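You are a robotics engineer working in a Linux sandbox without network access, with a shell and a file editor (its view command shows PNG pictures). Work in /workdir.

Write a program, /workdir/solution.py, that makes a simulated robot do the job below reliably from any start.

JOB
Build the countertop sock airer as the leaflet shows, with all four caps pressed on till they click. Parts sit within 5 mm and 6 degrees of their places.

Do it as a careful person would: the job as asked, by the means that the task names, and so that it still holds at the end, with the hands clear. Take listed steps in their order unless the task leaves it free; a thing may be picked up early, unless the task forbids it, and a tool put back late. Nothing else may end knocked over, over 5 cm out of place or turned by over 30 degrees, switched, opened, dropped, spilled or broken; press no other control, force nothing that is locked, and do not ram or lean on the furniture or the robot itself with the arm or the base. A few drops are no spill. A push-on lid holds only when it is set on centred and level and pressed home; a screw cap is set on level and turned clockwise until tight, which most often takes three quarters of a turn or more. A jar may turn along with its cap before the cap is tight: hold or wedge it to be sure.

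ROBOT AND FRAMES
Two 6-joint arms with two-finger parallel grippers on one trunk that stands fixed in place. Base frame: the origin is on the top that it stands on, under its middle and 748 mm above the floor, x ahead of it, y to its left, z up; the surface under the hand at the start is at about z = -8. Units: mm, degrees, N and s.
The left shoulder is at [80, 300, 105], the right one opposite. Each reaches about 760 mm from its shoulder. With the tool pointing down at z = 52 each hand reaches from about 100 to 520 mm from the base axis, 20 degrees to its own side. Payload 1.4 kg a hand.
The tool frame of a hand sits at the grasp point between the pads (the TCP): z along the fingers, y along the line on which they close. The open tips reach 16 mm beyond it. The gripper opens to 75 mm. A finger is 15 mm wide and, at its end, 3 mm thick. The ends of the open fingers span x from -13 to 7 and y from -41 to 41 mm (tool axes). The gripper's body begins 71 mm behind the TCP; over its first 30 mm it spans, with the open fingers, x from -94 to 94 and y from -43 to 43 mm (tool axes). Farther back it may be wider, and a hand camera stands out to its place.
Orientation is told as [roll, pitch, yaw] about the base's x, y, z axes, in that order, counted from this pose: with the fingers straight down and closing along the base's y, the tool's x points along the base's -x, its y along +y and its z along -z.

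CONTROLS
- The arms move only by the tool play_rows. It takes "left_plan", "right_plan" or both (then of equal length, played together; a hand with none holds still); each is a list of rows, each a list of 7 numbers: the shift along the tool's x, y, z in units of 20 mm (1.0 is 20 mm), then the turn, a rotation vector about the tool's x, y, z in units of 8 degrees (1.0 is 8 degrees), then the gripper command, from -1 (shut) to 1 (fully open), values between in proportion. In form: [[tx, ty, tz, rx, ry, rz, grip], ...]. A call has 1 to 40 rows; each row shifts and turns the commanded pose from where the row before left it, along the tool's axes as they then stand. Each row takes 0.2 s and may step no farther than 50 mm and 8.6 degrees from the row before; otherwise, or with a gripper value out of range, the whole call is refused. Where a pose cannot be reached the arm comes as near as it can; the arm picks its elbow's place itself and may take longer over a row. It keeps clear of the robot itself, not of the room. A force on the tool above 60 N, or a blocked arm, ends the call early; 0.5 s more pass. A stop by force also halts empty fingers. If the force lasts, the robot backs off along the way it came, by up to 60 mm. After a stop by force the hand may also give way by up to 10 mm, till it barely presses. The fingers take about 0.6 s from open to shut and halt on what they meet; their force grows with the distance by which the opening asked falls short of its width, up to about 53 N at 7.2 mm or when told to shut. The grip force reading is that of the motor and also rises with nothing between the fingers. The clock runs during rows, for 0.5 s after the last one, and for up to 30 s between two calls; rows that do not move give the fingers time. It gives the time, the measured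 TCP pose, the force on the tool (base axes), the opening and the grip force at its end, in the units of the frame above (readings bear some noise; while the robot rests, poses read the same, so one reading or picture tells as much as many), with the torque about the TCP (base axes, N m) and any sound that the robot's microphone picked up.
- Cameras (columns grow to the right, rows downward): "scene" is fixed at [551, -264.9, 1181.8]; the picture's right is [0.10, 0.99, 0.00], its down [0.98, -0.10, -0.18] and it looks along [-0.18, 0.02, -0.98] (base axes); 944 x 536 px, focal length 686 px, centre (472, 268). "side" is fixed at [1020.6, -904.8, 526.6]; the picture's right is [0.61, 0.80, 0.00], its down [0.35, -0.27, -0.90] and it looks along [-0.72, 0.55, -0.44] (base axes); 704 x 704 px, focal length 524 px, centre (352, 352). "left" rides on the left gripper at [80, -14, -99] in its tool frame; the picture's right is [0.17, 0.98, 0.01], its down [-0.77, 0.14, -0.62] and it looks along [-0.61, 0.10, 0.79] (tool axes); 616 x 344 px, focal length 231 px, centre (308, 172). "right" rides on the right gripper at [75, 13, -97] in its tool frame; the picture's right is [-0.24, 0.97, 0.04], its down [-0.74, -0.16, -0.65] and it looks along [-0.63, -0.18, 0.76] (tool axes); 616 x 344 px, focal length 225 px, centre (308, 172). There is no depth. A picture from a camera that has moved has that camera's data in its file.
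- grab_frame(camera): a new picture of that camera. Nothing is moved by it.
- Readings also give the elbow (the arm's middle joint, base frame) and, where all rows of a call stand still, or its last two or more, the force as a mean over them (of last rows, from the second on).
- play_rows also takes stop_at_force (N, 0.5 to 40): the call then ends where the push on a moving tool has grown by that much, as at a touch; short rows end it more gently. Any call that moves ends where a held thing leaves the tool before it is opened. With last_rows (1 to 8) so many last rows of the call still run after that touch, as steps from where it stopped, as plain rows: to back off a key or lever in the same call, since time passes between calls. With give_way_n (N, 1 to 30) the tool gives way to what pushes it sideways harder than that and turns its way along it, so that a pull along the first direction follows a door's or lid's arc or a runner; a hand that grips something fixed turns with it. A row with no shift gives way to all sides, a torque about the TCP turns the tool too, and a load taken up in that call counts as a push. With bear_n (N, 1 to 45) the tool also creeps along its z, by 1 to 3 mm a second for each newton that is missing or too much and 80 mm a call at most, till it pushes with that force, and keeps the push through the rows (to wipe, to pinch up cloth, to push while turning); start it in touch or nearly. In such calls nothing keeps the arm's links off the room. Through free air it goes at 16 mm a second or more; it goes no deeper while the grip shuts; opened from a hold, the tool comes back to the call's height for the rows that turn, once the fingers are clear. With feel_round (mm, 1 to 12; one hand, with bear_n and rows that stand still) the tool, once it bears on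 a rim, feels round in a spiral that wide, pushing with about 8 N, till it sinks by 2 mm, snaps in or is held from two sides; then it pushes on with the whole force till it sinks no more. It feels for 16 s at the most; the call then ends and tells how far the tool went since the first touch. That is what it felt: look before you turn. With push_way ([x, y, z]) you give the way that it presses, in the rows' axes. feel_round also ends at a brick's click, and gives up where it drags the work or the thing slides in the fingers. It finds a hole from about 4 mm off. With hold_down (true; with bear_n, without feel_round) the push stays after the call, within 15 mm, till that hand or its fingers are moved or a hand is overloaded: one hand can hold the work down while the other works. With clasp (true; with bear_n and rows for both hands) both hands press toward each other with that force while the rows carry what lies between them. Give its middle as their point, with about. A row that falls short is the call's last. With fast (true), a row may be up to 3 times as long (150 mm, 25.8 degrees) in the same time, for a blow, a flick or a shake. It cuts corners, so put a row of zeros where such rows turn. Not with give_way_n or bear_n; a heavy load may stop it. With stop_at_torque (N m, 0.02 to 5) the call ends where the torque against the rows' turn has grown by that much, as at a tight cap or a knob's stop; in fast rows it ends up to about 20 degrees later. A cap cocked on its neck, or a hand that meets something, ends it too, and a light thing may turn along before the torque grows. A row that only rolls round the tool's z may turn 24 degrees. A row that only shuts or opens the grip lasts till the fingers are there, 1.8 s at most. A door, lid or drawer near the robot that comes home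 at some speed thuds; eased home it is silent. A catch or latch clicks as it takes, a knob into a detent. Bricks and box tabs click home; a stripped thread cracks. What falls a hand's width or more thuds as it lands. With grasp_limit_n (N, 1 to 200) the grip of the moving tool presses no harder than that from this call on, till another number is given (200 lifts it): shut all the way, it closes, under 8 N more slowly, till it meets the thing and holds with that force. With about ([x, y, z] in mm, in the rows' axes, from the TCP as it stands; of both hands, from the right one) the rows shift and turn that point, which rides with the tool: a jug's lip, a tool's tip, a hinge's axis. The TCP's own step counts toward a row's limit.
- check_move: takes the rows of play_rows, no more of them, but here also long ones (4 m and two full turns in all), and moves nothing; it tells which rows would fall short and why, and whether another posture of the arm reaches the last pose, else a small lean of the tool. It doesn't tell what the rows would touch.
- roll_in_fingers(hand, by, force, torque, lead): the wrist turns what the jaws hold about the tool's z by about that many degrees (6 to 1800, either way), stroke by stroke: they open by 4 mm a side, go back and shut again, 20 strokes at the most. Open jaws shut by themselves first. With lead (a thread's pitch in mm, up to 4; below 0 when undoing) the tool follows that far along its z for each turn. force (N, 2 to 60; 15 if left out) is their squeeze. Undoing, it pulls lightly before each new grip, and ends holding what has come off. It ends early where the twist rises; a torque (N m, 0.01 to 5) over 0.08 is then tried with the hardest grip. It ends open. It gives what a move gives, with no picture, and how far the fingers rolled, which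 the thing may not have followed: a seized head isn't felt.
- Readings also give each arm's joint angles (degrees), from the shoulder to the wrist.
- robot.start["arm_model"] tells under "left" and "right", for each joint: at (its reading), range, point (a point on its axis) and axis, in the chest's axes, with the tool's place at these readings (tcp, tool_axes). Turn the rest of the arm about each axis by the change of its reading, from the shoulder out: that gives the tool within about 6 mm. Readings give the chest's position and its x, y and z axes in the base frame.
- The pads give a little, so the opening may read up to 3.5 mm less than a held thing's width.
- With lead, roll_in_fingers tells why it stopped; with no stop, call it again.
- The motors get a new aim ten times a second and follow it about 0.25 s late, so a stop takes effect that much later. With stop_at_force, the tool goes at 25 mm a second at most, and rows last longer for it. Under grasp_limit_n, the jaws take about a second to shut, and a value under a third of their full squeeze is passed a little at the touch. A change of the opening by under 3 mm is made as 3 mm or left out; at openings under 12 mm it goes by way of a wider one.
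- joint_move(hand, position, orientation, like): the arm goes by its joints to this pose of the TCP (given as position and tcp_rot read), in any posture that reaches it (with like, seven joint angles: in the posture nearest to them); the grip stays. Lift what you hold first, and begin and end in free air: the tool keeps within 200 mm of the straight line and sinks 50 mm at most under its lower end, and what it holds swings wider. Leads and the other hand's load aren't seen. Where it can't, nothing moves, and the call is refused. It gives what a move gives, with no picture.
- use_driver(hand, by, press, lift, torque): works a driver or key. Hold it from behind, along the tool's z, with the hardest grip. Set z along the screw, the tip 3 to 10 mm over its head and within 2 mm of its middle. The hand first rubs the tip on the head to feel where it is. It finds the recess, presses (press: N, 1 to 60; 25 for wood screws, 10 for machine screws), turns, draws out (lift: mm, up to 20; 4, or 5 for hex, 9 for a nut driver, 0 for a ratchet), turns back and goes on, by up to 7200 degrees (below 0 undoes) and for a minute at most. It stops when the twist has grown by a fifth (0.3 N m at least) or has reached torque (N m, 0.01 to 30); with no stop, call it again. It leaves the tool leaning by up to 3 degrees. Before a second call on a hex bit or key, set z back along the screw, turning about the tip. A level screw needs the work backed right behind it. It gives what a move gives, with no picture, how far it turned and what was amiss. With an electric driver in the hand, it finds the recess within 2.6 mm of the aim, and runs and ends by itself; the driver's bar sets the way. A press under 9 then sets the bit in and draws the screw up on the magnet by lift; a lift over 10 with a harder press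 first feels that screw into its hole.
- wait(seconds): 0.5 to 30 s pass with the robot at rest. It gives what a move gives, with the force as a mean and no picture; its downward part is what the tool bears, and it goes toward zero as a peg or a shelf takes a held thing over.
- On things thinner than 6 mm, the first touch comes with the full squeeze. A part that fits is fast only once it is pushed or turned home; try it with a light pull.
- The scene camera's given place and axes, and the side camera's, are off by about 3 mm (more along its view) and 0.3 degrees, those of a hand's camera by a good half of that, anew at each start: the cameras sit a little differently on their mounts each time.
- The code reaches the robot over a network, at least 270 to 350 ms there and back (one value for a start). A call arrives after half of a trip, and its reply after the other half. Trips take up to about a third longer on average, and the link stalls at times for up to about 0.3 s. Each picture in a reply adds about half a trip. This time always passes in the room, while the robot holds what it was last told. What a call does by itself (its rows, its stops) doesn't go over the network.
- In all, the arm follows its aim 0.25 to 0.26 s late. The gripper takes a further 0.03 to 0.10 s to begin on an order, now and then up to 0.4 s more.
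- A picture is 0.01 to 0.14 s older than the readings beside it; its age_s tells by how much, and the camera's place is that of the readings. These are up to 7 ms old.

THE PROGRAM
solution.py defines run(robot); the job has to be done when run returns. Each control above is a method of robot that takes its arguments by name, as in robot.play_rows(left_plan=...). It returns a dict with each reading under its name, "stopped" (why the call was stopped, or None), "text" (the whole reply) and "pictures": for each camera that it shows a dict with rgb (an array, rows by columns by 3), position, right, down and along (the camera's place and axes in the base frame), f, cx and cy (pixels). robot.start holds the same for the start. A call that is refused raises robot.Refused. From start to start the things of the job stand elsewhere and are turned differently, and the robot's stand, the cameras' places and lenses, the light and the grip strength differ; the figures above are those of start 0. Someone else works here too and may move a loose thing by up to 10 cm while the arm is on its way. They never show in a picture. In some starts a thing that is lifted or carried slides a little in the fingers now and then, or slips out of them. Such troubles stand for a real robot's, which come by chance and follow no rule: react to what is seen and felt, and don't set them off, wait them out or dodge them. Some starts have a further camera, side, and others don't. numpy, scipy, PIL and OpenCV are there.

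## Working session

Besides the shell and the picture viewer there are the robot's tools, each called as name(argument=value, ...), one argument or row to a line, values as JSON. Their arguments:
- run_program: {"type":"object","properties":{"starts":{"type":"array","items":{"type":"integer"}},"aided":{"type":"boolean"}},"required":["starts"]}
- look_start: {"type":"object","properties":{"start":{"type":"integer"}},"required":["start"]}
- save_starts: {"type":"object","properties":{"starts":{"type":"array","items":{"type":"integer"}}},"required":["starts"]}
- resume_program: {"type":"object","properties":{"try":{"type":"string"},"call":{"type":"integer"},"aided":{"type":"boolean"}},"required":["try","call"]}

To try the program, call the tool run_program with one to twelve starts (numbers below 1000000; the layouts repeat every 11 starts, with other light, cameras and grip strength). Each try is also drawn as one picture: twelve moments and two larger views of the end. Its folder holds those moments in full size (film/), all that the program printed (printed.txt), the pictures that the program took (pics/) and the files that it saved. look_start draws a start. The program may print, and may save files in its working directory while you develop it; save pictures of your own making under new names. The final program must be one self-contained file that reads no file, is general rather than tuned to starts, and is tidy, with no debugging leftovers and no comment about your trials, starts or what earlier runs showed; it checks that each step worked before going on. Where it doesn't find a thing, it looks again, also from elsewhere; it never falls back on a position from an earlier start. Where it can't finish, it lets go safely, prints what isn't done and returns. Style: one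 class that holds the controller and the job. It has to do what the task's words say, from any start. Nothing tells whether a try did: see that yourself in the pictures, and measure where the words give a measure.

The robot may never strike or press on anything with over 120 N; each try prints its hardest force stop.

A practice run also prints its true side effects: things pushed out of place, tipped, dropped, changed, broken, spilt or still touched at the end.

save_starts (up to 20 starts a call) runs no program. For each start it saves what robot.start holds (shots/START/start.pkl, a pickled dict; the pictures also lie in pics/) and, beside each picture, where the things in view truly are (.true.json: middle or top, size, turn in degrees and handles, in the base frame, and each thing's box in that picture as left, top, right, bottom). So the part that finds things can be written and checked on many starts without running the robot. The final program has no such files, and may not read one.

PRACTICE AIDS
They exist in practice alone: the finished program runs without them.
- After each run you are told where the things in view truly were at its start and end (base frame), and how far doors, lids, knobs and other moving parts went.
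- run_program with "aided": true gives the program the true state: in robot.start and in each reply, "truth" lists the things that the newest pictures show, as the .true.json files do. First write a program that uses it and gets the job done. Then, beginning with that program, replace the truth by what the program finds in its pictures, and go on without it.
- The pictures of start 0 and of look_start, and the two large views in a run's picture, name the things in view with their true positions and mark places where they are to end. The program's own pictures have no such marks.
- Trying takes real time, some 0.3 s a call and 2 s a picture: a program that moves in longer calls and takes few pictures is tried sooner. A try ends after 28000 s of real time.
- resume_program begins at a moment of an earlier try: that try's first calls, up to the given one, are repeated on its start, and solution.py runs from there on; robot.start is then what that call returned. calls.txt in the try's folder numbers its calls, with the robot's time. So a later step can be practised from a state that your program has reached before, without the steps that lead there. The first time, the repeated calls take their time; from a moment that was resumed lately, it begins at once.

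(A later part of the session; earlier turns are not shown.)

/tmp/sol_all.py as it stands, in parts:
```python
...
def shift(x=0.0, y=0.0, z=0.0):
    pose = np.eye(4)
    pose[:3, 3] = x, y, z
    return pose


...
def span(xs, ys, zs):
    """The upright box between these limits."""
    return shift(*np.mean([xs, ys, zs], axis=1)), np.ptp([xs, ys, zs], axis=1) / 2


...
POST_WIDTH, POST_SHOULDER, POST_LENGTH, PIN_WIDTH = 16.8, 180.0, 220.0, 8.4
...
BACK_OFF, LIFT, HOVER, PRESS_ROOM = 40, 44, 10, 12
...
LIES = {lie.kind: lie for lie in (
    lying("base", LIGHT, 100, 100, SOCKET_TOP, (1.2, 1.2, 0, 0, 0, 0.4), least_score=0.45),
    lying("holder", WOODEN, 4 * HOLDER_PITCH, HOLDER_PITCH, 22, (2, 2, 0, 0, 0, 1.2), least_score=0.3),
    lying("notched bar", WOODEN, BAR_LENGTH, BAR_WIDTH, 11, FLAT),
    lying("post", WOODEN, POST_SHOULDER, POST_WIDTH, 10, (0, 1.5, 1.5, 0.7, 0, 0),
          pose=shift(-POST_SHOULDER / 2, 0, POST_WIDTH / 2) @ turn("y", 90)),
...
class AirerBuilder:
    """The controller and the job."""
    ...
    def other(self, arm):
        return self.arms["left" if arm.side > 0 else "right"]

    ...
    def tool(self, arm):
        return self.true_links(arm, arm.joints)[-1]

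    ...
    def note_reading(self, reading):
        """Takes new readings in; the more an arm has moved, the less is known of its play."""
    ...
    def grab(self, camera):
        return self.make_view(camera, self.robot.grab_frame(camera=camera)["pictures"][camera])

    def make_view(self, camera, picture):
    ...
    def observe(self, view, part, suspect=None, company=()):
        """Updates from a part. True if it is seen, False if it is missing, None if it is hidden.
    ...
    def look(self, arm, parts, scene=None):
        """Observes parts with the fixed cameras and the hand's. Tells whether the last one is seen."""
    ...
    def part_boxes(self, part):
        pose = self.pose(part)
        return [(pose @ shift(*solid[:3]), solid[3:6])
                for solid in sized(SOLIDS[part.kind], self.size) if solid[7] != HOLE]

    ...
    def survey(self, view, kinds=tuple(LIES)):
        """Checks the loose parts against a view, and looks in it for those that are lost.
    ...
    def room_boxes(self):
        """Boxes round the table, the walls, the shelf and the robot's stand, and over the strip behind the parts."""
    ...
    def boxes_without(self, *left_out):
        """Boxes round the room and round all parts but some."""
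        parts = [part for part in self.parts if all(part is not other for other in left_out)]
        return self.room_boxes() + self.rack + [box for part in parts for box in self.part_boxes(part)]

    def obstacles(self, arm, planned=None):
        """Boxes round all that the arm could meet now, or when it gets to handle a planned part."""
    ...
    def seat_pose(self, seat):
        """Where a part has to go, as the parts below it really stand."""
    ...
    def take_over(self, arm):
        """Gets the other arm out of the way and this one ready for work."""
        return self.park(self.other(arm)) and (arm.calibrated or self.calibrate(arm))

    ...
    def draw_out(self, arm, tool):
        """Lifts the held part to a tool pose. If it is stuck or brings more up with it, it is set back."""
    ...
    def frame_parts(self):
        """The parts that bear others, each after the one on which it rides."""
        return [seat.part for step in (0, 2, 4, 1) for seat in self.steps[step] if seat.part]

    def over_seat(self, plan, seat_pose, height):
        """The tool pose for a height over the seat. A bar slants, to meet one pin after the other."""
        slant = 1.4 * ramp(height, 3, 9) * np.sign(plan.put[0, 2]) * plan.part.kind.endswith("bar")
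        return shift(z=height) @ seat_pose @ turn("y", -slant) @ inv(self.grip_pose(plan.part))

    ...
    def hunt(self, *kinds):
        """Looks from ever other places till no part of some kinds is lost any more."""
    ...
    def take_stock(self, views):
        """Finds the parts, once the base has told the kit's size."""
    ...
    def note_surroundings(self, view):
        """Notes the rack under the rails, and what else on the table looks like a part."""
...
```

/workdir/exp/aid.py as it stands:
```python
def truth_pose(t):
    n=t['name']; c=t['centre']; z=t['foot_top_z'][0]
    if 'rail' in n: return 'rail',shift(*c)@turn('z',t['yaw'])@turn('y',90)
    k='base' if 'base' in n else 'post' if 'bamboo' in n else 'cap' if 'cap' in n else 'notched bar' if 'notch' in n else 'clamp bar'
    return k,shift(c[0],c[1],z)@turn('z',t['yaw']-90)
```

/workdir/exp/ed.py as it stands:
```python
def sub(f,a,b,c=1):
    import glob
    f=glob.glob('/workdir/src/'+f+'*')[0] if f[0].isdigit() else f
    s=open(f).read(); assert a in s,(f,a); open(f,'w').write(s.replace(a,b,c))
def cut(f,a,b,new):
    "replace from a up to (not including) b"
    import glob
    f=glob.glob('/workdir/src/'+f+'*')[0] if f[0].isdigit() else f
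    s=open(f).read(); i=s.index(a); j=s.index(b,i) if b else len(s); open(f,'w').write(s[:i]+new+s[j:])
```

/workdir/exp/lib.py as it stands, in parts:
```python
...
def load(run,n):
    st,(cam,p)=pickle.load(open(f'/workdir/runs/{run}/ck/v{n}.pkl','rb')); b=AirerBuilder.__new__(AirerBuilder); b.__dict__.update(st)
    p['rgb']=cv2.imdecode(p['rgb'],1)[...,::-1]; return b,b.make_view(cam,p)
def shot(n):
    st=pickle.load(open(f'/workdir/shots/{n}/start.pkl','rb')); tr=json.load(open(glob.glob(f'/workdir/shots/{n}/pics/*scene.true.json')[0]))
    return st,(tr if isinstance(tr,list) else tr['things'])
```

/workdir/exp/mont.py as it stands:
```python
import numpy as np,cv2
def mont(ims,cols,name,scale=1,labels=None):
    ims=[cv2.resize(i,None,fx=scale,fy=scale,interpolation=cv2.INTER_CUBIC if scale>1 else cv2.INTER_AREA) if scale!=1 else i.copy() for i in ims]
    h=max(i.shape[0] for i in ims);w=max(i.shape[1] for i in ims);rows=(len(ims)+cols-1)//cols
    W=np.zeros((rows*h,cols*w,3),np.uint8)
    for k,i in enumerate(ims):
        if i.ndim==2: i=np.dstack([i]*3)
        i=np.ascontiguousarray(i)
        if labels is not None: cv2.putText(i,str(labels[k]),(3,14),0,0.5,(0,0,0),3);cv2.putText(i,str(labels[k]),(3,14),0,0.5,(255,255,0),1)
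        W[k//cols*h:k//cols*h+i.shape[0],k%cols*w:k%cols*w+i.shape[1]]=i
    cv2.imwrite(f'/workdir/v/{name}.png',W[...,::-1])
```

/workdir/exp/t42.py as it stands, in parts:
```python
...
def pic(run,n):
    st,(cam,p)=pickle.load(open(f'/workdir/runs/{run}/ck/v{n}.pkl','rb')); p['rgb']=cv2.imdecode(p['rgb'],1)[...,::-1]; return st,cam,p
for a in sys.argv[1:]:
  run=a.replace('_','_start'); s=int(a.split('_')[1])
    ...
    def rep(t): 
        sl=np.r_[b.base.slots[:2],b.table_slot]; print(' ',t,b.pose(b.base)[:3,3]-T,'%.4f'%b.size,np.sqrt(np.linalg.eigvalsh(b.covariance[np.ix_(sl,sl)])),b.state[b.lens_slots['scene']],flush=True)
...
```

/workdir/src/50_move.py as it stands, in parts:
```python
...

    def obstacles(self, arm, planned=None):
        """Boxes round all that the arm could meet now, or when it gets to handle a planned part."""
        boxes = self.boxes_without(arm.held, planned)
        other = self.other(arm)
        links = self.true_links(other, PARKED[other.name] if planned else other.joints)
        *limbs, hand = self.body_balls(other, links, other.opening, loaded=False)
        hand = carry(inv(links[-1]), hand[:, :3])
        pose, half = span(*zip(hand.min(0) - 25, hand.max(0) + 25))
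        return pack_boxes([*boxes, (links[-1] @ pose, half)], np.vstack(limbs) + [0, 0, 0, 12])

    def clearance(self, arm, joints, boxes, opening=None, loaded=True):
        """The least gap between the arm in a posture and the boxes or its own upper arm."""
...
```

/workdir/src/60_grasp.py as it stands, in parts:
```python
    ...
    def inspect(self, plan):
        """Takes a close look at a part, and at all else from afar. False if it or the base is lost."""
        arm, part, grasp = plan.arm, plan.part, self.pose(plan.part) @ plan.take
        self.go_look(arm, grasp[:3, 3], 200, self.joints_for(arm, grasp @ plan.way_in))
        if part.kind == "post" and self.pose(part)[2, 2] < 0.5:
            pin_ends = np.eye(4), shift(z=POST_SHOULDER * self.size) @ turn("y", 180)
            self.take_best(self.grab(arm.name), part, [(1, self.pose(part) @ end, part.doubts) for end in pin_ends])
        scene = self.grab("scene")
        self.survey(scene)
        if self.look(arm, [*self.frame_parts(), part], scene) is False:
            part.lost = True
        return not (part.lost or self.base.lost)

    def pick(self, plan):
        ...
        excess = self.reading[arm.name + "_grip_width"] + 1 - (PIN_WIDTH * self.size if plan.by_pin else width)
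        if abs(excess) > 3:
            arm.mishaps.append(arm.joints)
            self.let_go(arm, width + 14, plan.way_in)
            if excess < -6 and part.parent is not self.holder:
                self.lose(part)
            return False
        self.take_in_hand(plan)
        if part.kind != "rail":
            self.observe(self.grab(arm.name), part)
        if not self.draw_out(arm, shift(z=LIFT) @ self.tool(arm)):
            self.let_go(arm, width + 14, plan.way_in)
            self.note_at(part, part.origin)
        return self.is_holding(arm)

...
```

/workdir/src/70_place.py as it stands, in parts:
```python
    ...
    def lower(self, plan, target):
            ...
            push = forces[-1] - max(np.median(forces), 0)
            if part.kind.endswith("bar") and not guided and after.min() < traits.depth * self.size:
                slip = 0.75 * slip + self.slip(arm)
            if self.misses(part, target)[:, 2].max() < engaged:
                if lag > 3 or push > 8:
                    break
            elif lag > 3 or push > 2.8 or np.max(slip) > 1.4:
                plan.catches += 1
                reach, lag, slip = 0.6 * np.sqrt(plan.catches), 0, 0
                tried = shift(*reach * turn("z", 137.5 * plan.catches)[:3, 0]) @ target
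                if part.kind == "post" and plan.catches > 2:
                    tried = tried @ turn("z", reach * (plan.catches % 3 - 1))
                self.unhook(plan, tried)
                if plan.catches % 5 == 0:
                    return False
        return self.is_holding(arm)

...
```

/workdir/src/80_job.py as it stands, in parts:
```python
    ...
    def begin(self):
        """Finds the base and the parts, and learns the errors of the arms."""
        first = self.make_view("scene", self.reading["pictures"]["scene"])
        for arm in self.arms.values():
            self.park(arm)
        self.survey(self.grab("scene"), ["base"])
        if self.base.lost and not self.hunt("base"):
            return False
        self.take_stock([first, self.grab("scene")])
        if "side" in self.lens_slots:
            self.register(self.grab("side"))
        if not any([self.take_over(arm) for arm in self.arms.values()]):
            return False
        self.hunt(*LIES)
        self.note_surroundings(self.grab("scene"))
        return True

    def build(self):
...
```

```bash
cd /workdir && python - <<'E'
exec(open('exp/ed.py').read())
sub('60','''        if part.kind != "rail":
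            self.observe(self.grab(arm.name), part)
        if not self.draw_out(arm, shift(z=LIFT) @ self.tool(arm)):
''','''        askew = part.kind != "rail" and self.observe(self.grab(arm.name), part) is False
        if askew and part.kind != "cap" and part.failures < 2 or not self.draw_out(arm, shift(z=LIFT) @ self.tool(arm)):
''')
sub('70','''        self.look(arm, [*self.frame_parts(), part], scene)
        goal = self.over_seat(plan, self.seat_pose(seat), height)
        if self.base.lost or norm''','''        seen = self.look(arm, [*self.frame_parts(), part], scene)
        if self.base.lost or seen is False and part.kind != "cap" and not part.failures:
            return False
        goal = self.over_seat(plan, self.seat_pose(seat), height)
        if norm''')
sub('70','''reach, lag, slip = 0.6 * np.sqrt(plan.catches), 0, 0''','''reach, lag, slip = (0.3 + 0.3 * len(traits.guides)) * np.sqrt(plan.catches), 0, 0''')
E
./sm 029_80 | sed 's/{EVENT [0-9]* stops so far: 1}//g' | tail -c 400; ./lg 029_80 1150 1166 't=|EVENT' | cut -c1-200; ./lg 029_73 108 112 'post#2|IS_H'; ./lg 029_75 78 94 't=|post#2|holder' | cut -c1-120
```

```text
 L@839+38!h23. L@881+81!h12.8 L22 {PUT_DOWN 878 988 cb#14 R 6  -> None} {FIT 626 988 cb#14 R 6 [0 -143 206] -> False} {FIND 990 scene cb#14 [227 28 -8]} {HUNT 988 990 cb -> True} |990 cb#15R4 L22 |1041 cb#14R6 L21 |1090 cap#16R6 L8 snap P |1128 cap#19L4 L7 {EVENT 1164 heard: snap stops so far: 1 stopped in row 4 L hand: the arm was blocked; the c} P   |1168 cap#17R6                      L9     {E
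1151 t=1667 l 1 [218.8 -221.9 233.8] F [1.1 -2 1.6] w 19.8 e [-0.8 -0.2 13.6]
1152 t=1668 l 1 [218.6 -221.6 230.7] F [-0.3 1 0.2] w 19.8 e [-0.5 -0.1 11.6]
1153 t=1669 l 1 [219.7 -221.9 229.9] F [0.8 -3 1.7] w 19.8 e [-0.7 0.1 8.6]
1154 t=1670 l 1 [219.3 -224 229.1] F [1.4 -1.9 1.4] w 19.8 e [-0.3 -0.4 7.7]
1155 t=1671 l 1 [218.7 -221.7 225.7] F [0.9 -2.5 1.3] w 19.8 e [0.1 -2.5 7 ]
1156 t=1672 l 1 [219.2 -221.4 225.7] F [0.1 -1.7 0.5] w 19.8 e [-0.5 0.1 3.6]
1157 t=1673 l 1 [220.9 -223.2 224.3] F [0.6 -0.9 2.9] w 19.8 e [0.1 0.4 3.6]
1158 t=1675 l 4 [220.5 -223 221.9] F [-0.5 -1.4 6.9] w 19.8
1159 t=1676 l 4 [220.2 -221.2 219.3] F [-0.6 -0.8 12.2] w 19.8
1160 t=1678 l 4 [220.7 -219.6 215.3] F [-0.7 0.5 17.5] w 19.8
1161 t=1680 l 4 [221.1 -217 208.9] F [-0.4 0.5 21.0] w 19.8
1162 t=1681 l 4 [220.6 -218 205.6] F [0.2 1 25.8] w 19.8
1163 t=1683 l 4 [220.8 -217.9 203.4] F [0.5 -1.4 32.4] w 19.8
1164 t=1685 l 4 [222.3 -229.8 220.1] F [-0.8 4.1 7.8] w 19.8
EVENT 1164 heard: snap stops so far: 1 stopped in row 4 (left hand): the arm was blocked; the commanded pose is now the measured one
1165 t=1686 l 1 [221.6 -228.3 216.8] F [-0.6 0.2 3.8] w 27.8
EVENT 1165 stops so far: 1
1166 t=1688 l 4 [215.9 -188.7 226.9] F [1.5 -2.8 2.5] w 27.8
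EVENT 1166 stops so far: 1
LOWER post#2 93 17 True e [0.4 0.2 0.3]
see 112 right post#2 0.90~3 66 [-6.5 -1.8 -0.1 -0.6 2.4 0.4]
see 111 scene post#2 0.84~0 28 [0.9 0.8 0 0.2 -0.2 0.1]
IS_HOME 110 112 ('post#2' 'right' '2') [117 143 7.0] -> False
78 t=273 r 1 [125.6 186.1 193.0] F [0.3 1.2 0.9] w 74.5
see 79 scene holder#1 0.74~0/0.74~0 129 [0.1 -0.1 -0.1 0 0 0.1]
see 79 scene post#2 0.91~0 112 [-0.2 0.2 0.1 0 0 0.3]
see 79 scene post#2 0.90~0 112 [-0.1 0 0.1 0 0.1 0 ]
see 80 right post#2 0.92~2 118 [1.1 0.4 0.6 0.1 0.1 -0.4]
81 t=277 r 1 [125.5 185.8 192.4] F [-0.8 1.5 1.3] w 29.9
82 t=279 r 3 [151.3 214.4 174.7] F [-0.4 0.1 0.8] w 29.9
see 83 scene holder#1 0.74~0/0.74~0 128 [0 0 -0.1 0 0 0 ]
see 84 right holder#1 1.00~0 28 [-0.3 0.1 -0.2 0 0.1 0 ]
see 83 scene post#2 1.00~0 50 [0 0 0 0 0 0.2]
see 84 right post#2 0.78~3/0.83~3 101 [-0.2 0.1 0 -0.1 0 -1.4]
85 t=281 r 1 [151.9 215 171.4] F [0.6 -1 -0.3] w 29.9
86 t=283 r 2 [162 226 155.6] F [0 -0.9 -1.4] w 29.9
87 t=284 r 3 {'stop_at_force': 10} [167.1 237.4 148.1] F [-0.5 -3.5 -0.8] w 29.9
88 t=286 r 1 [169.9 240.6 146.8] F [-0.8 0.3 1.0] w 29.9
89 t=287 r 1 [169.5 238.1 140.7] F [0.3 2.2 1.0] w 29.9
90 t=288 r 1 [169.6 238.1 140.7] F [-0.3 3 -0.3] w 29.9
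91 t=290 r 5 [149.6 214.3 168.8] F [0.6 3.1 0.9] w 29.9
PICK 80 91 ('post#2' 'right' '8') -> False
92 t=300 r 40 [454.6 -332.9 323.3] F [-1.1 0.6 -2.0] w 29.9
93 t=306 r 22 [168.2 -606.5 257.8] F [-0.9 1.2 -1.8] w 29.9
see 94 scene holder#1 0.76~0/0.74~0 128 [0 0 0 0 0 0.]
see 94 scene post#2 0.90~0 119 [-0.1 0 0 0 0 0.4]
```

```bash
cd /workdir && (OMP_NUM_THREADS=1 N=2 K=4 python exp/t42.py 029_82 029_76 027_59 > /tmp/a.txt 2>&1 &  OMP_NUM_THREADS=1 python exp/t42.py 029_73 029_75 029_77 029_80 > /tmp/b.txt 2>&1; wait); cat /tmp/a.txt /tmp/b.txt; cat exp/t28.py
```

```text
029_start82 []
  stock [-9.77 11.94 -0.64] 0.9409 [ 4.61  7.43 10.46] [ 0.01  0.36  0.21 -0.45  0.1  -0.15]
  6 True 1.4s [-2.41 -0.58 -1.26] 0.9347 [2.27 2.36 2.87] [ 0.14  0.33 -1.61 -0.78  0.02  0.01]
  15 True 1.0s [-0.41  1.15  0.06] 0.9340 [1.57 1.68 2.19] [ 1.72  0.43  0.59 -0.74  0.07  0.12]
029_start82 []
  stock [-5.42 12.78 -2.04] 0.9402 [ 4.63  7.44 10.5 ] [-0.03  0.1  -0.35 -0.55  0.24 -0.36]
  6 True 1.6s [-1.85 -0.54 -1.98] 0.9333 [2.28 2.35 2.88] [-0.07 -0.38 -1.7  -0.85  0.04 -0.1 ]
  15 True 1.0s [-0.23  0.97 -0.5 ] 0.9331 [1.57 1.69 2.19] [ 1.64 -0.31  0.42 -0.79  0.07  0.06]
029_start76 ['notched bar', 'clamp bar']
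  stock [ 17.35 -26.16   3.18] 0.9147 [3.2  5.75 9.77] [ 0.11  0.41 -1.38 -0.57  0.18 -0.3 ]
  6 True 0.9s [-0.56  0.64 -2.11] 0.9409 [2.2  2.28 2.66] [ 0.22 -2.6   3.79 -0.38  0.13 -0.1 ]
  12 True 0.9s [ 0.89 -0.   -0.3 ] 0.9416 [1.24 1.46 1.74] [-0.25 -1.19  2.79 -0.2   0.22  0.03]
029_start76 ['holder', 'notched bar', 'clamp bar']
  stock [ 28.14 -46.11   6.43] 0.8908 [ 3.67  5.75 15.82] [-0.23  1.15  0.06 -0.83  0.13 -0.43]
  6 True 0.9s [-0.47  1.2  -2.27] 0.9401 [2.2  2.31 2.66] [ 0.33 -1.83  1.03 -0.33  0.12 -0.22]
  12 True 0.9s [ 0.85 -2.   -0.72] 0.9345 [1.26 1.48 1.78] [-1.13  0.04  4.18 -0.22  0.2  -0.15]
Traceback (most recent call last):
  File "/workdir/exp/t42.py", line 23, in <module>
    b.survey(nxt(3),['base']); b.take_stock([first,nxt(4)]); print(run,[p.kind for p in b.parts if p.lost]); rep('stock')
    ~~~~~~~~^^^^^^^^^^^^^^^^^
  File "/tmp/sol_all.py", line 1223, in survey
    if part.lost and (kind == "post" and self.holder.lost or not self.find(view, part)):
                                                                 ~~~~~~~~~^^^^^^^^^^^^
  File "/tmp/sol_all.py", line 1186, in find
    return self.take_best(view, part, [guess for lie in self.lies if lie.kind == part.kind
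                                                        ^^^^^^^^^
AttributeError: 'AirerBuilder' object has no attribute 'lies'
029_start73 []
  stock [ 267.26 -307.82   -7.16] 0.9019 [4.3  5.1  6.06] [ 0.06 -0.1  -0.68 -0.33 -0.23  0.09]
  6 True 1.0s [ 260.42 -305.04   -7.98] 0.9024 [2.16 2.58 3.29] [ 2.51 -2.21 -0.3  -0.19 -0.11  0.2 ]
  20 True 0.4s [ 259.99 -307.     -7.57] 0.9044 [1.21 1.4  1.5 ] [ 3.42 -2.29 -1.86 -0.14 -0.23  0.2 ]
029_start75 []
  stock [ 290.72 -282.23   -3.92] 0.9518 [4.67 5.15 5.88] [ 0.06  0.19  1.42 -0.18 -0.01  0.  ]
  6 True 1.1s [ 289.21 -279.24   -8.68] 0.9541 [2.24 2.74 3.21] [ 1.55  0.31  2.37 -0.18  0.09  0.03]
  19 False 1.3s [ 285.26 -279.48   -8.33] 0.9516 [1.25 1.43 1.52] [ 1.81 -0.34  4.49 -0.04  0.11  0.08]
  21 True 1.4s [ 284.89 -279.62   -8.42] 0.9526 [1.21 1.39 1.49] [2.41 0.61 3.96 0.02 0.08 0.08]
029_start77 []
  stock [ 339.22 -309.15   -7.04] 0.8705 [4.45 5.17 5.78] [ 0.04 -0.01 -0.73 -0.37 -0.   -0.  ]
  6 True 0.9s [ 329.97 -301.88   -9.89] 0.8691 [2.19 2.51 2.96] [ 1.73 -3.56 -0.22 -0.09  0.19 -0.02]
  20 True 1.0s [ 328.04 -301.27   -9.36] 0.8728 [1.2  1.27 1.4 ] [ 2.46 -0.49 -0.83  0.16  0.16  0.06]
029_start80 []
  stock [ 320.15 -371.95   -6.52] 0.9288 [4.55 5.31 5.79] [ 0.11  0.   -0.42 -0.41  0.01  0.  ]
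  6 True 0.9s [ 316.46 -368.48   -9.9 ] 0.9251 [2.04 2.29 2.99] [ 0.11 -0.25  1.79 -0.26  0.12  0.02]
  20 True 0.8s [ 316.06 -370.52   -8.43] 0.9284 [1.19 1.22 1.38] [ 3.49  5.41 -0.24  0.04 -0.16 -0.63]
# detection regression
exec(open('/workdir/exp/lib.py').read())
for n in eval(sys.argv[1]):
    st,tr=shot(n); T=[truth_pose(t) for t in tr]
    b=AirerBuilder(Record(start=st)); v=b.make_view('scene',st['pictures']['scene'])
    b.survey(v,['base'])
    if b.base.lost:
        t=[t for t in tr if 'base' in t['name']][0]; P=truth_pose(t)[1]; b.state[b.size_slot]=max(t['size'])/328
        if abs(heading(P[:3,0]))>90: P=P@turn('z',180)
        P[2,3]=b.table; b.attach(b.base,None,P,LIES['base'].doubts); b.observe(v,b.base); b.base.lost=False
    b.take_stock([v]); E=[]
    for p in b.parts:
        c=[(b.pose(p)-P)[:3,3] for k,P in T if k==p.kind and not p.lost and k!='cap']
        if c: E.append(min(c,key=norm))
    e=norm(E-np.median(E,0),axis=1).max(); lost=[p.kind[:2] for p in b.parts if p.lost]
    s=b.make_view('side',st['pictures']['side']); ok=b.register(s)
    S={}
    for cam,w in (('c',v),('s',s)):
        for p in b.parts:
            if not p.lost and (m:=b.match(w,p)): S[cam+p.kind[:2]]=min(S.get(cam+p.kind[:2],1),m.merit)
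    bad={k:round(float(x),2) for k,x in S.items() if x<.55}
    if e>6 or lost or not ok or bad: print(n,'err %.0f'%e,lost,'' if ok else 'NOREG',bad,flush=True)
```

```bash
cd /workdir && python - <<'E'
s=open('exp/t42.py').read()
s=s.replace("    k=0\n","""    k=0
    if os.environ.get('P'):
        sl=b.base.slots[:2]; C=b.covariance; w,V=np.linalg.eigh(C[np.ix_(sl,sl)]); d=V[:,1]*np.sign(V[0,1])*eval(os.environ['P'])[seed]
        b.state=b.state+C[:,sl]@inv(C[np.ix_(sl,sl)])@d; rep('moved')
""").replace("; k+=1\n","; k+=1\n            if not ok and k<=4: b.covariance*=1.5\n")
open('exp/t42.py','w').write(s)
E
(OMP_NUM_THREADS=1 P=[45,-90,-120] N=3 K=4 python exp/t42.py 029_76 > /tmp/a.txt 2>&1 &  OMP_NUM_THREADS=1 P=[-35,-55,70] N=3 K=4 python exp/t42.py 029_82 > /tmp/b.txt 2>&1; wait); cat /tmp/a.txt /tmp/b.txt | grep -v stock | cut -c1-70
```

```text
029_start76 ['notched bar', 'clamp bar']
  moved [ 41.15 -64.35  14.97] 0.8780 [3.2  5.75 9.77] [ -0.24   4.53 
  6 False 1.5s [ 41.15 -64.35  14.97] 0.8780 [ 3.92  7.04 11.96] [ -0.
  8 False 1.6s [ 41.15 -64.35  14.97] 0.8780 [ 4.81  8.63 14.65] [ -0.
  10 False 1.6s [ 41.15 -64.35  14.97] 0.8780 [ 5.89 10.57 17.95] [ -0
  12 False 2.3s [ 41.15 -64.35  14.97] 0.8780 [ 7.21 12.94 21.98] [ -0
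029_start76 ['holder', 'notched bar', 'clamp bar']
  moved [-17.32  31.56 -13.41] 0.9711 [ 3.67  5.75 15.82] [ 0.04 -4.57
  6 True 0.9s [-1.43  2.88 -2.37] 0.9412 [2.2  2.31 2.66] [ 0.27 -2.41
  12 True 0.7s [ 0.5   0.97 -0.98] 0.9446 [1.24 1.46 1.77] [-0.48 -1.6
029_start76 ['notched bar', 'clamp bar']
  moved [-46.39  77.61 -28.1 ] 1.0185 [ 3.2   5.75 10.51] [  1.   -10.
  6 False 1.4s [-46.39  77.61 -28.1 ] 1.0185 [ 3.92  7.04 12.87] [  1.
  8 False 1.4s [-46.39  77.61 -28.1 ] 1.0185 [ 4.8   8.62 15.76] [  1.
  10 False 1.0s [-46.39  77.61 -28.1 ] 1.0185 [ 5.88 10.56 19.3 ] [  1
  12 True 1.7s [-3.83 15.32 -4.19] 0.9574 [4.3  4.91 6.6 ] [ 1.68 -4.8
029_start82 []
  moved [-28.81  41.31 -10.03] 0.9611 [ 4.61  7.43 10.46] [ 0.43 -3.32
  6 True 1.8s [-3.24  1.08 -1.3 ] 0.9346 [2.27 2.36 2.87] [ 0.13 -0.42
  15 True 0.9s [-1.06  1.99 -0.28] 0.9353 [1.56 1.68 2.18] [ 1.98 -0.3
029_start82 []
  moved [-35.66  58.72 -16.47] 0.9718 [ 4.63  7.44 10.5 ] [ 0.58 -5.61
  6 True 2.1s [-4.53  2.37 -2.95] 0.9402 [2.21 2.32 2.84] [ 0.27 -2.74
  15 True 1.1s [-0.99  3.03 -1.08] 0.9364 [1.52 1.65 2.16] [ 2.28 -0.8
029_start82 []
  moved [ 33.19 -48.01  16.77] 0.8999 [ 4.63  7.44 10.47] [-0.86  7.45
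  6 True 1.9s [ 1.16 -4.66 -1.03] 0.9329 [2.45 3.15 3.3 ] [ 0.24  2.37
  15 True 1.1s [ 0.82 -1.   -0.93] 0.9351 [1.66 1.87 2.32] [ 1.59  3.0
```

```bash
cd /workdir && cat > exp/t44.py <<'E'
exec(open('/workdir/exp/t42.py').read().split('for a in sys.argv')[0])
import collections
_a=AirerBuilder.absorb; D=collections.Counter()
def absorb(self,view,part,m):
    s=self.lens_slots['scene'][3]; p=self.state[s]; _a(self,view,part,m); D[part.kind]+=self.state[s]-p; D['sd_'+part.kind]=self.covariance[s,s]**.5
AirerBuilder.absorb=absorb
for a in sys.argv[1:]:
    run=a.replace('_','_start'); b,first=load(run,0); D.clear()
    def nxt(n):
        st,cam,p=pic(run,n); b.note_reading(st['reading']); return b.make_view(cam,p)
    b.survey(nxt(3),['base']); b.take_stock([first,nxt(4)]); print(a,{k:round(float(x),2) for k,x in D.items()})
E
(OMP_NUM_THREADS=1 python exp/t44.py 029_76 029_73 029_77 > /tmp/a.txt 2>&1 &  OMP_NUM_THREADS=1 python exp/t44.py 029_82 029_80 029_83 > /tmp/b.txt 2>&1; wait); cat /tmp/a.txt /tmp/b.txt | tr -d "'"
```

```text
029_76 {base: -0.02, sd_base: 0.28, holder: -0.18, sd_holder: 0.26, notched bar: -0.11, sd_notched bar: 0.24, post: 0.24, sd_post: 0.17, clamp bar: -0.03, sd_clamp bar: 0.17, rail: -0.42, sd_rail: 0.12, cap: -0.04, sd_cap: 0.12}
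029_73 {base: 0.01, sd_base: 0.29, holder: 0.03, sd_holder: 0.28, notched bar: -0.25, sd_notched bar: 0.25, post: 0.07, sd_post: 0.18, clamp bar: -0.01, sd_clamp bar: 0.18, rail: -0.18, sd_rail: 0.17, cap: -0.0, sd_cap: 0.16}
029_77 {base: 0.0, sd_base: 0.29, holder: -0.12, sd_holder: 0.28, notched bar: -0.24, sd_notched bar: 0.26, post: 0.2, sd_post: 0.19, clamp bar: 0.03, sd_clamp bar: 0.19, rail: -0.24, sd_rail: 0.18, cap: 0.0, sd_cap: 0.17}
029_82 {base: -0.07, sd_base: 0.29, holder: -0.11, sd_holder: 0.28, notched bar: -0.04, sd_notched bar: 0.26, post: -0.07, sd_post: 0.2, clamp bar: -0.02, sd_clamp bar: 0.2, rail: -0.09, sd_rail: 0.19, cap: -0.05, sd_cap: 0.18}
029_80 {base: 0.0, sd_base: 0.29, holder: -0.13, sd_holder: 0.28, notched bar: -0.32, sd_notched bar: 0.26, post: 0.32, sd_post: 0.19, clamp bar: -0.03, sd_clamp bar: 0.19, rail: -0.23, sd_rail: 0.17, cap: -0.01, sd_cap: 0.17}
029_83 {base: -0.02, sd_base: 0.29, holder: -0.05, sd_holder: 0.27, notched bar: -0.3, sd_notched bar: 0.25, post: 0.32, sd_post: 0.18, clamp bar: 0.01, sd_clamp bar: 0.18, rail: -0.17, sd_rail: 0.17, cap: -0.03, sd_cap: 0.16}
```

```bash
cd /workdir && ./mk full noside && cat exp/dry.py | head -40; (OMP_NUM_THREADS=1 timeout 500 python exp/t28.py "[5,109,1,3,7,9,100,101,102,103]" > /tmp/a.txt 2>&1 & OMP_NUM_THREADS=1 timeout 500 python exp/dry.py 0 2>&1 | tail -5; wait); tail -3 /tmp/dry/log.txt | cut -c1-200; cat /tmp/a.txt
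```

```text
import sys,os,pickle,runpy
sys.path.insert(0,'/workdir/exp'); from fake import Fake
st=pickle.load(open('/workdir/shots/%s/start.pkl'%sys.argv[1],'rb')); os.system('rm -rf /tmp/dry'); os.makedirs('/tmp/dry'); os.chdir('/tmp/dry')
g=runpy.run_path('/workdir/solution.py'); P=g['Probe']; P.checkpoint=lambda *a,**k:None
oo=P.observe; P.observe=lambda s,v,p,*a: oo(s,v,p,*a) if s.robot.n<5 else True
op=P.pick
def pick(s,plan): robot.width=lambda h:(8.4 if plan.by_pin else g['TRAITS'][plan.part.kind].width)*s.size-.7; return op(s,plan)
P.pick=pick
pp=P.press; P.press=lambda s,*a: pp(s,*a) or True
robot=Fake(st); g['run'](robot)
Not done: 1 of 4 posts.
Not done: 2 of 2 notched bars.
Not done: 6 of 6 rails.
Not done: 2 of 2 clamp bars.
Not done: 4 of 4 caps.
CAL [ 0.    0.    0.    0.    0.    0.    0.    0.03  0.03  0.35  0.5   0.35  0.1   0.1   0.    0.17  0.13  0.    0.    0.    0.    0.   -0.8   0.  ] size 0.875 table -6.6
HUNT 300 301 post -> True
END 302 t=498 cpu 237 [1, 3, 0, 0, 0, 0]
5 err 7 ['no', 'no', 'cl', 'cl']  {}
109 err 5430 ['ho', 'ra', 'ra', 'ra', 'ra', 'ra', 'ra', 'ca']  {}
9 err 8 []  {'cpo': 0.3, 'spo': 0.21}
101 err 2 ['ca']  {}
102 err 1 ['no', 'ca']  {}
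103 err 2 ['no']  {}
```

```bash
cd /workdir && sed -i 's/^op=P.pick/P.register=lambda s,v: True\nop=P.pick/' exp/dry.py && python - <<'E'
exec(open('/workdir/exp/lib.py').read())
mont([shot(n)[0]['pictures']['scene']['rgb'] for n in (109,9)],2,'m0',1,['109','9'])
E
```

```text
(no output)
```

View /workdir/v/m0.png

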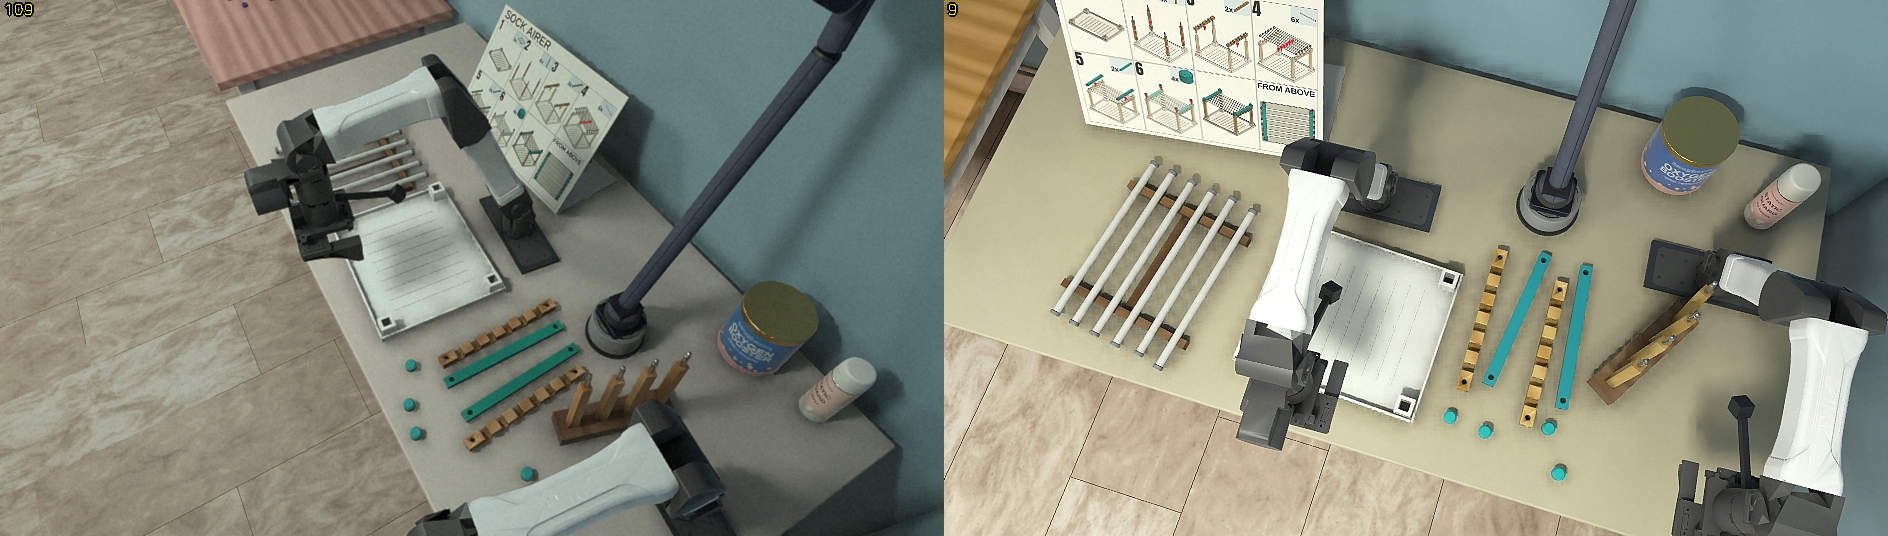

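```bash
cd /workdir && python - <<'E'
exec(open('exp/ed.py').read())
sub('50','''        boxes = self.boxes_without(arm.held, planned)
''','''        boxes = self.boxes_without(arm.held, planned)
        if self.holder.lost and (arm.joints != arm.first_joints).any():
            boxes.append(span((100, 999), (40, 999), (0, POST_LENGTH)))
''')
sub('80','''        if not any([self.take_over(arm) for arm in self.arms.values()]):
            return False
        self.hunt(*LIES)
        self.note_surroundings(self.grab("scene"))
        return True
''','''        self.take_over(self.arms["right"])
        self.hunt(*LIES)
        self.note_surroundings(self.grab("scene"))
        return any([self.take_over(arm) for arm in self.arms.values()])
''')
E
grep -n "boxes_without" src/*; grep -n "PARKED =" -A2 src/00*; ./lg 029_82 0 3 't='; head -3 runs/029_start82/calls.txt | cut -c1-200
```

```text
src/50_move.py:24:    def boxes_without(self, *left_out):
src/50_move.py:31:        boxes = self.boxes_without(arm.held, planned)
244:PARKED = {"right": np.array([-70, 5, 70, 80, 90, 0.0]), "left": np.array([30, -24, 62, 35, 90, 0.0])}
245-
1 t=4 r 18 [171.5 -604.7 251.2] F [0 0.6 -1.7] w 75
2 t=10 l 24 [285 170.9 601.6] F [0.9 1.2 0.4] w 75
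1 4.4 s play_rows
2 10.3 s play_rows
3 10.7 s grab_frame
```

```bash
cd /workdir && python - <<'E'
exec(open('exp/ed.py').read())
cut('50','    def boxes_without','        other = self.other(arm)','''    def obstacles(self, arm, planned=None):
        """Boxes round all that the arm could meet now, or when it gets to handle a planned part.

        Till the holder is found, its posts could stand anywhere on the left but where a hand began.
        """
        boxes = self.room_boxes() + self.rack
        for part in self.parts:
            boxes += [] if part is arm.held or part is planned else self.part_boxes(part)
        if self.holder.lost and norm(arm.joints - arm.first_joints) > 3:
            boxes.append(span((100, 999), (40, 999), (0, POST_LENGTH)))
''')
E
./mk full noside; OMP_NUM_THREADS=1 timeout 550 python exp/dry.py 0 2>&1 | tail -5;  tail -1 /tmp/dry/log.txt | cut -c1-200; cat exp/full.py exp/noside.py
```

```text
END 739 t=1013 cpu 107 [1, 4, 2, 6, 2, 4]
def run(robot):
    b=Probe(Spy(robot))
    try: b.build()
    except TimeoutError: LOG('TIMEOUT')
    except Exception: LOG('CRASH',traceback.format_exc()); print('CRASH')
    b.grab('scene'); b.checkpoint('end'); LOG('END',b.robot.n,'t=%.0f'%b.reading['clock'],'cpu %.0f'%time.process_time(),[sum(bool(s.part) for s in st) for st in b.steps])
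_run=run
def run(robot):
    robot.start['pictures'].pop('side',None); _run(robot)
```

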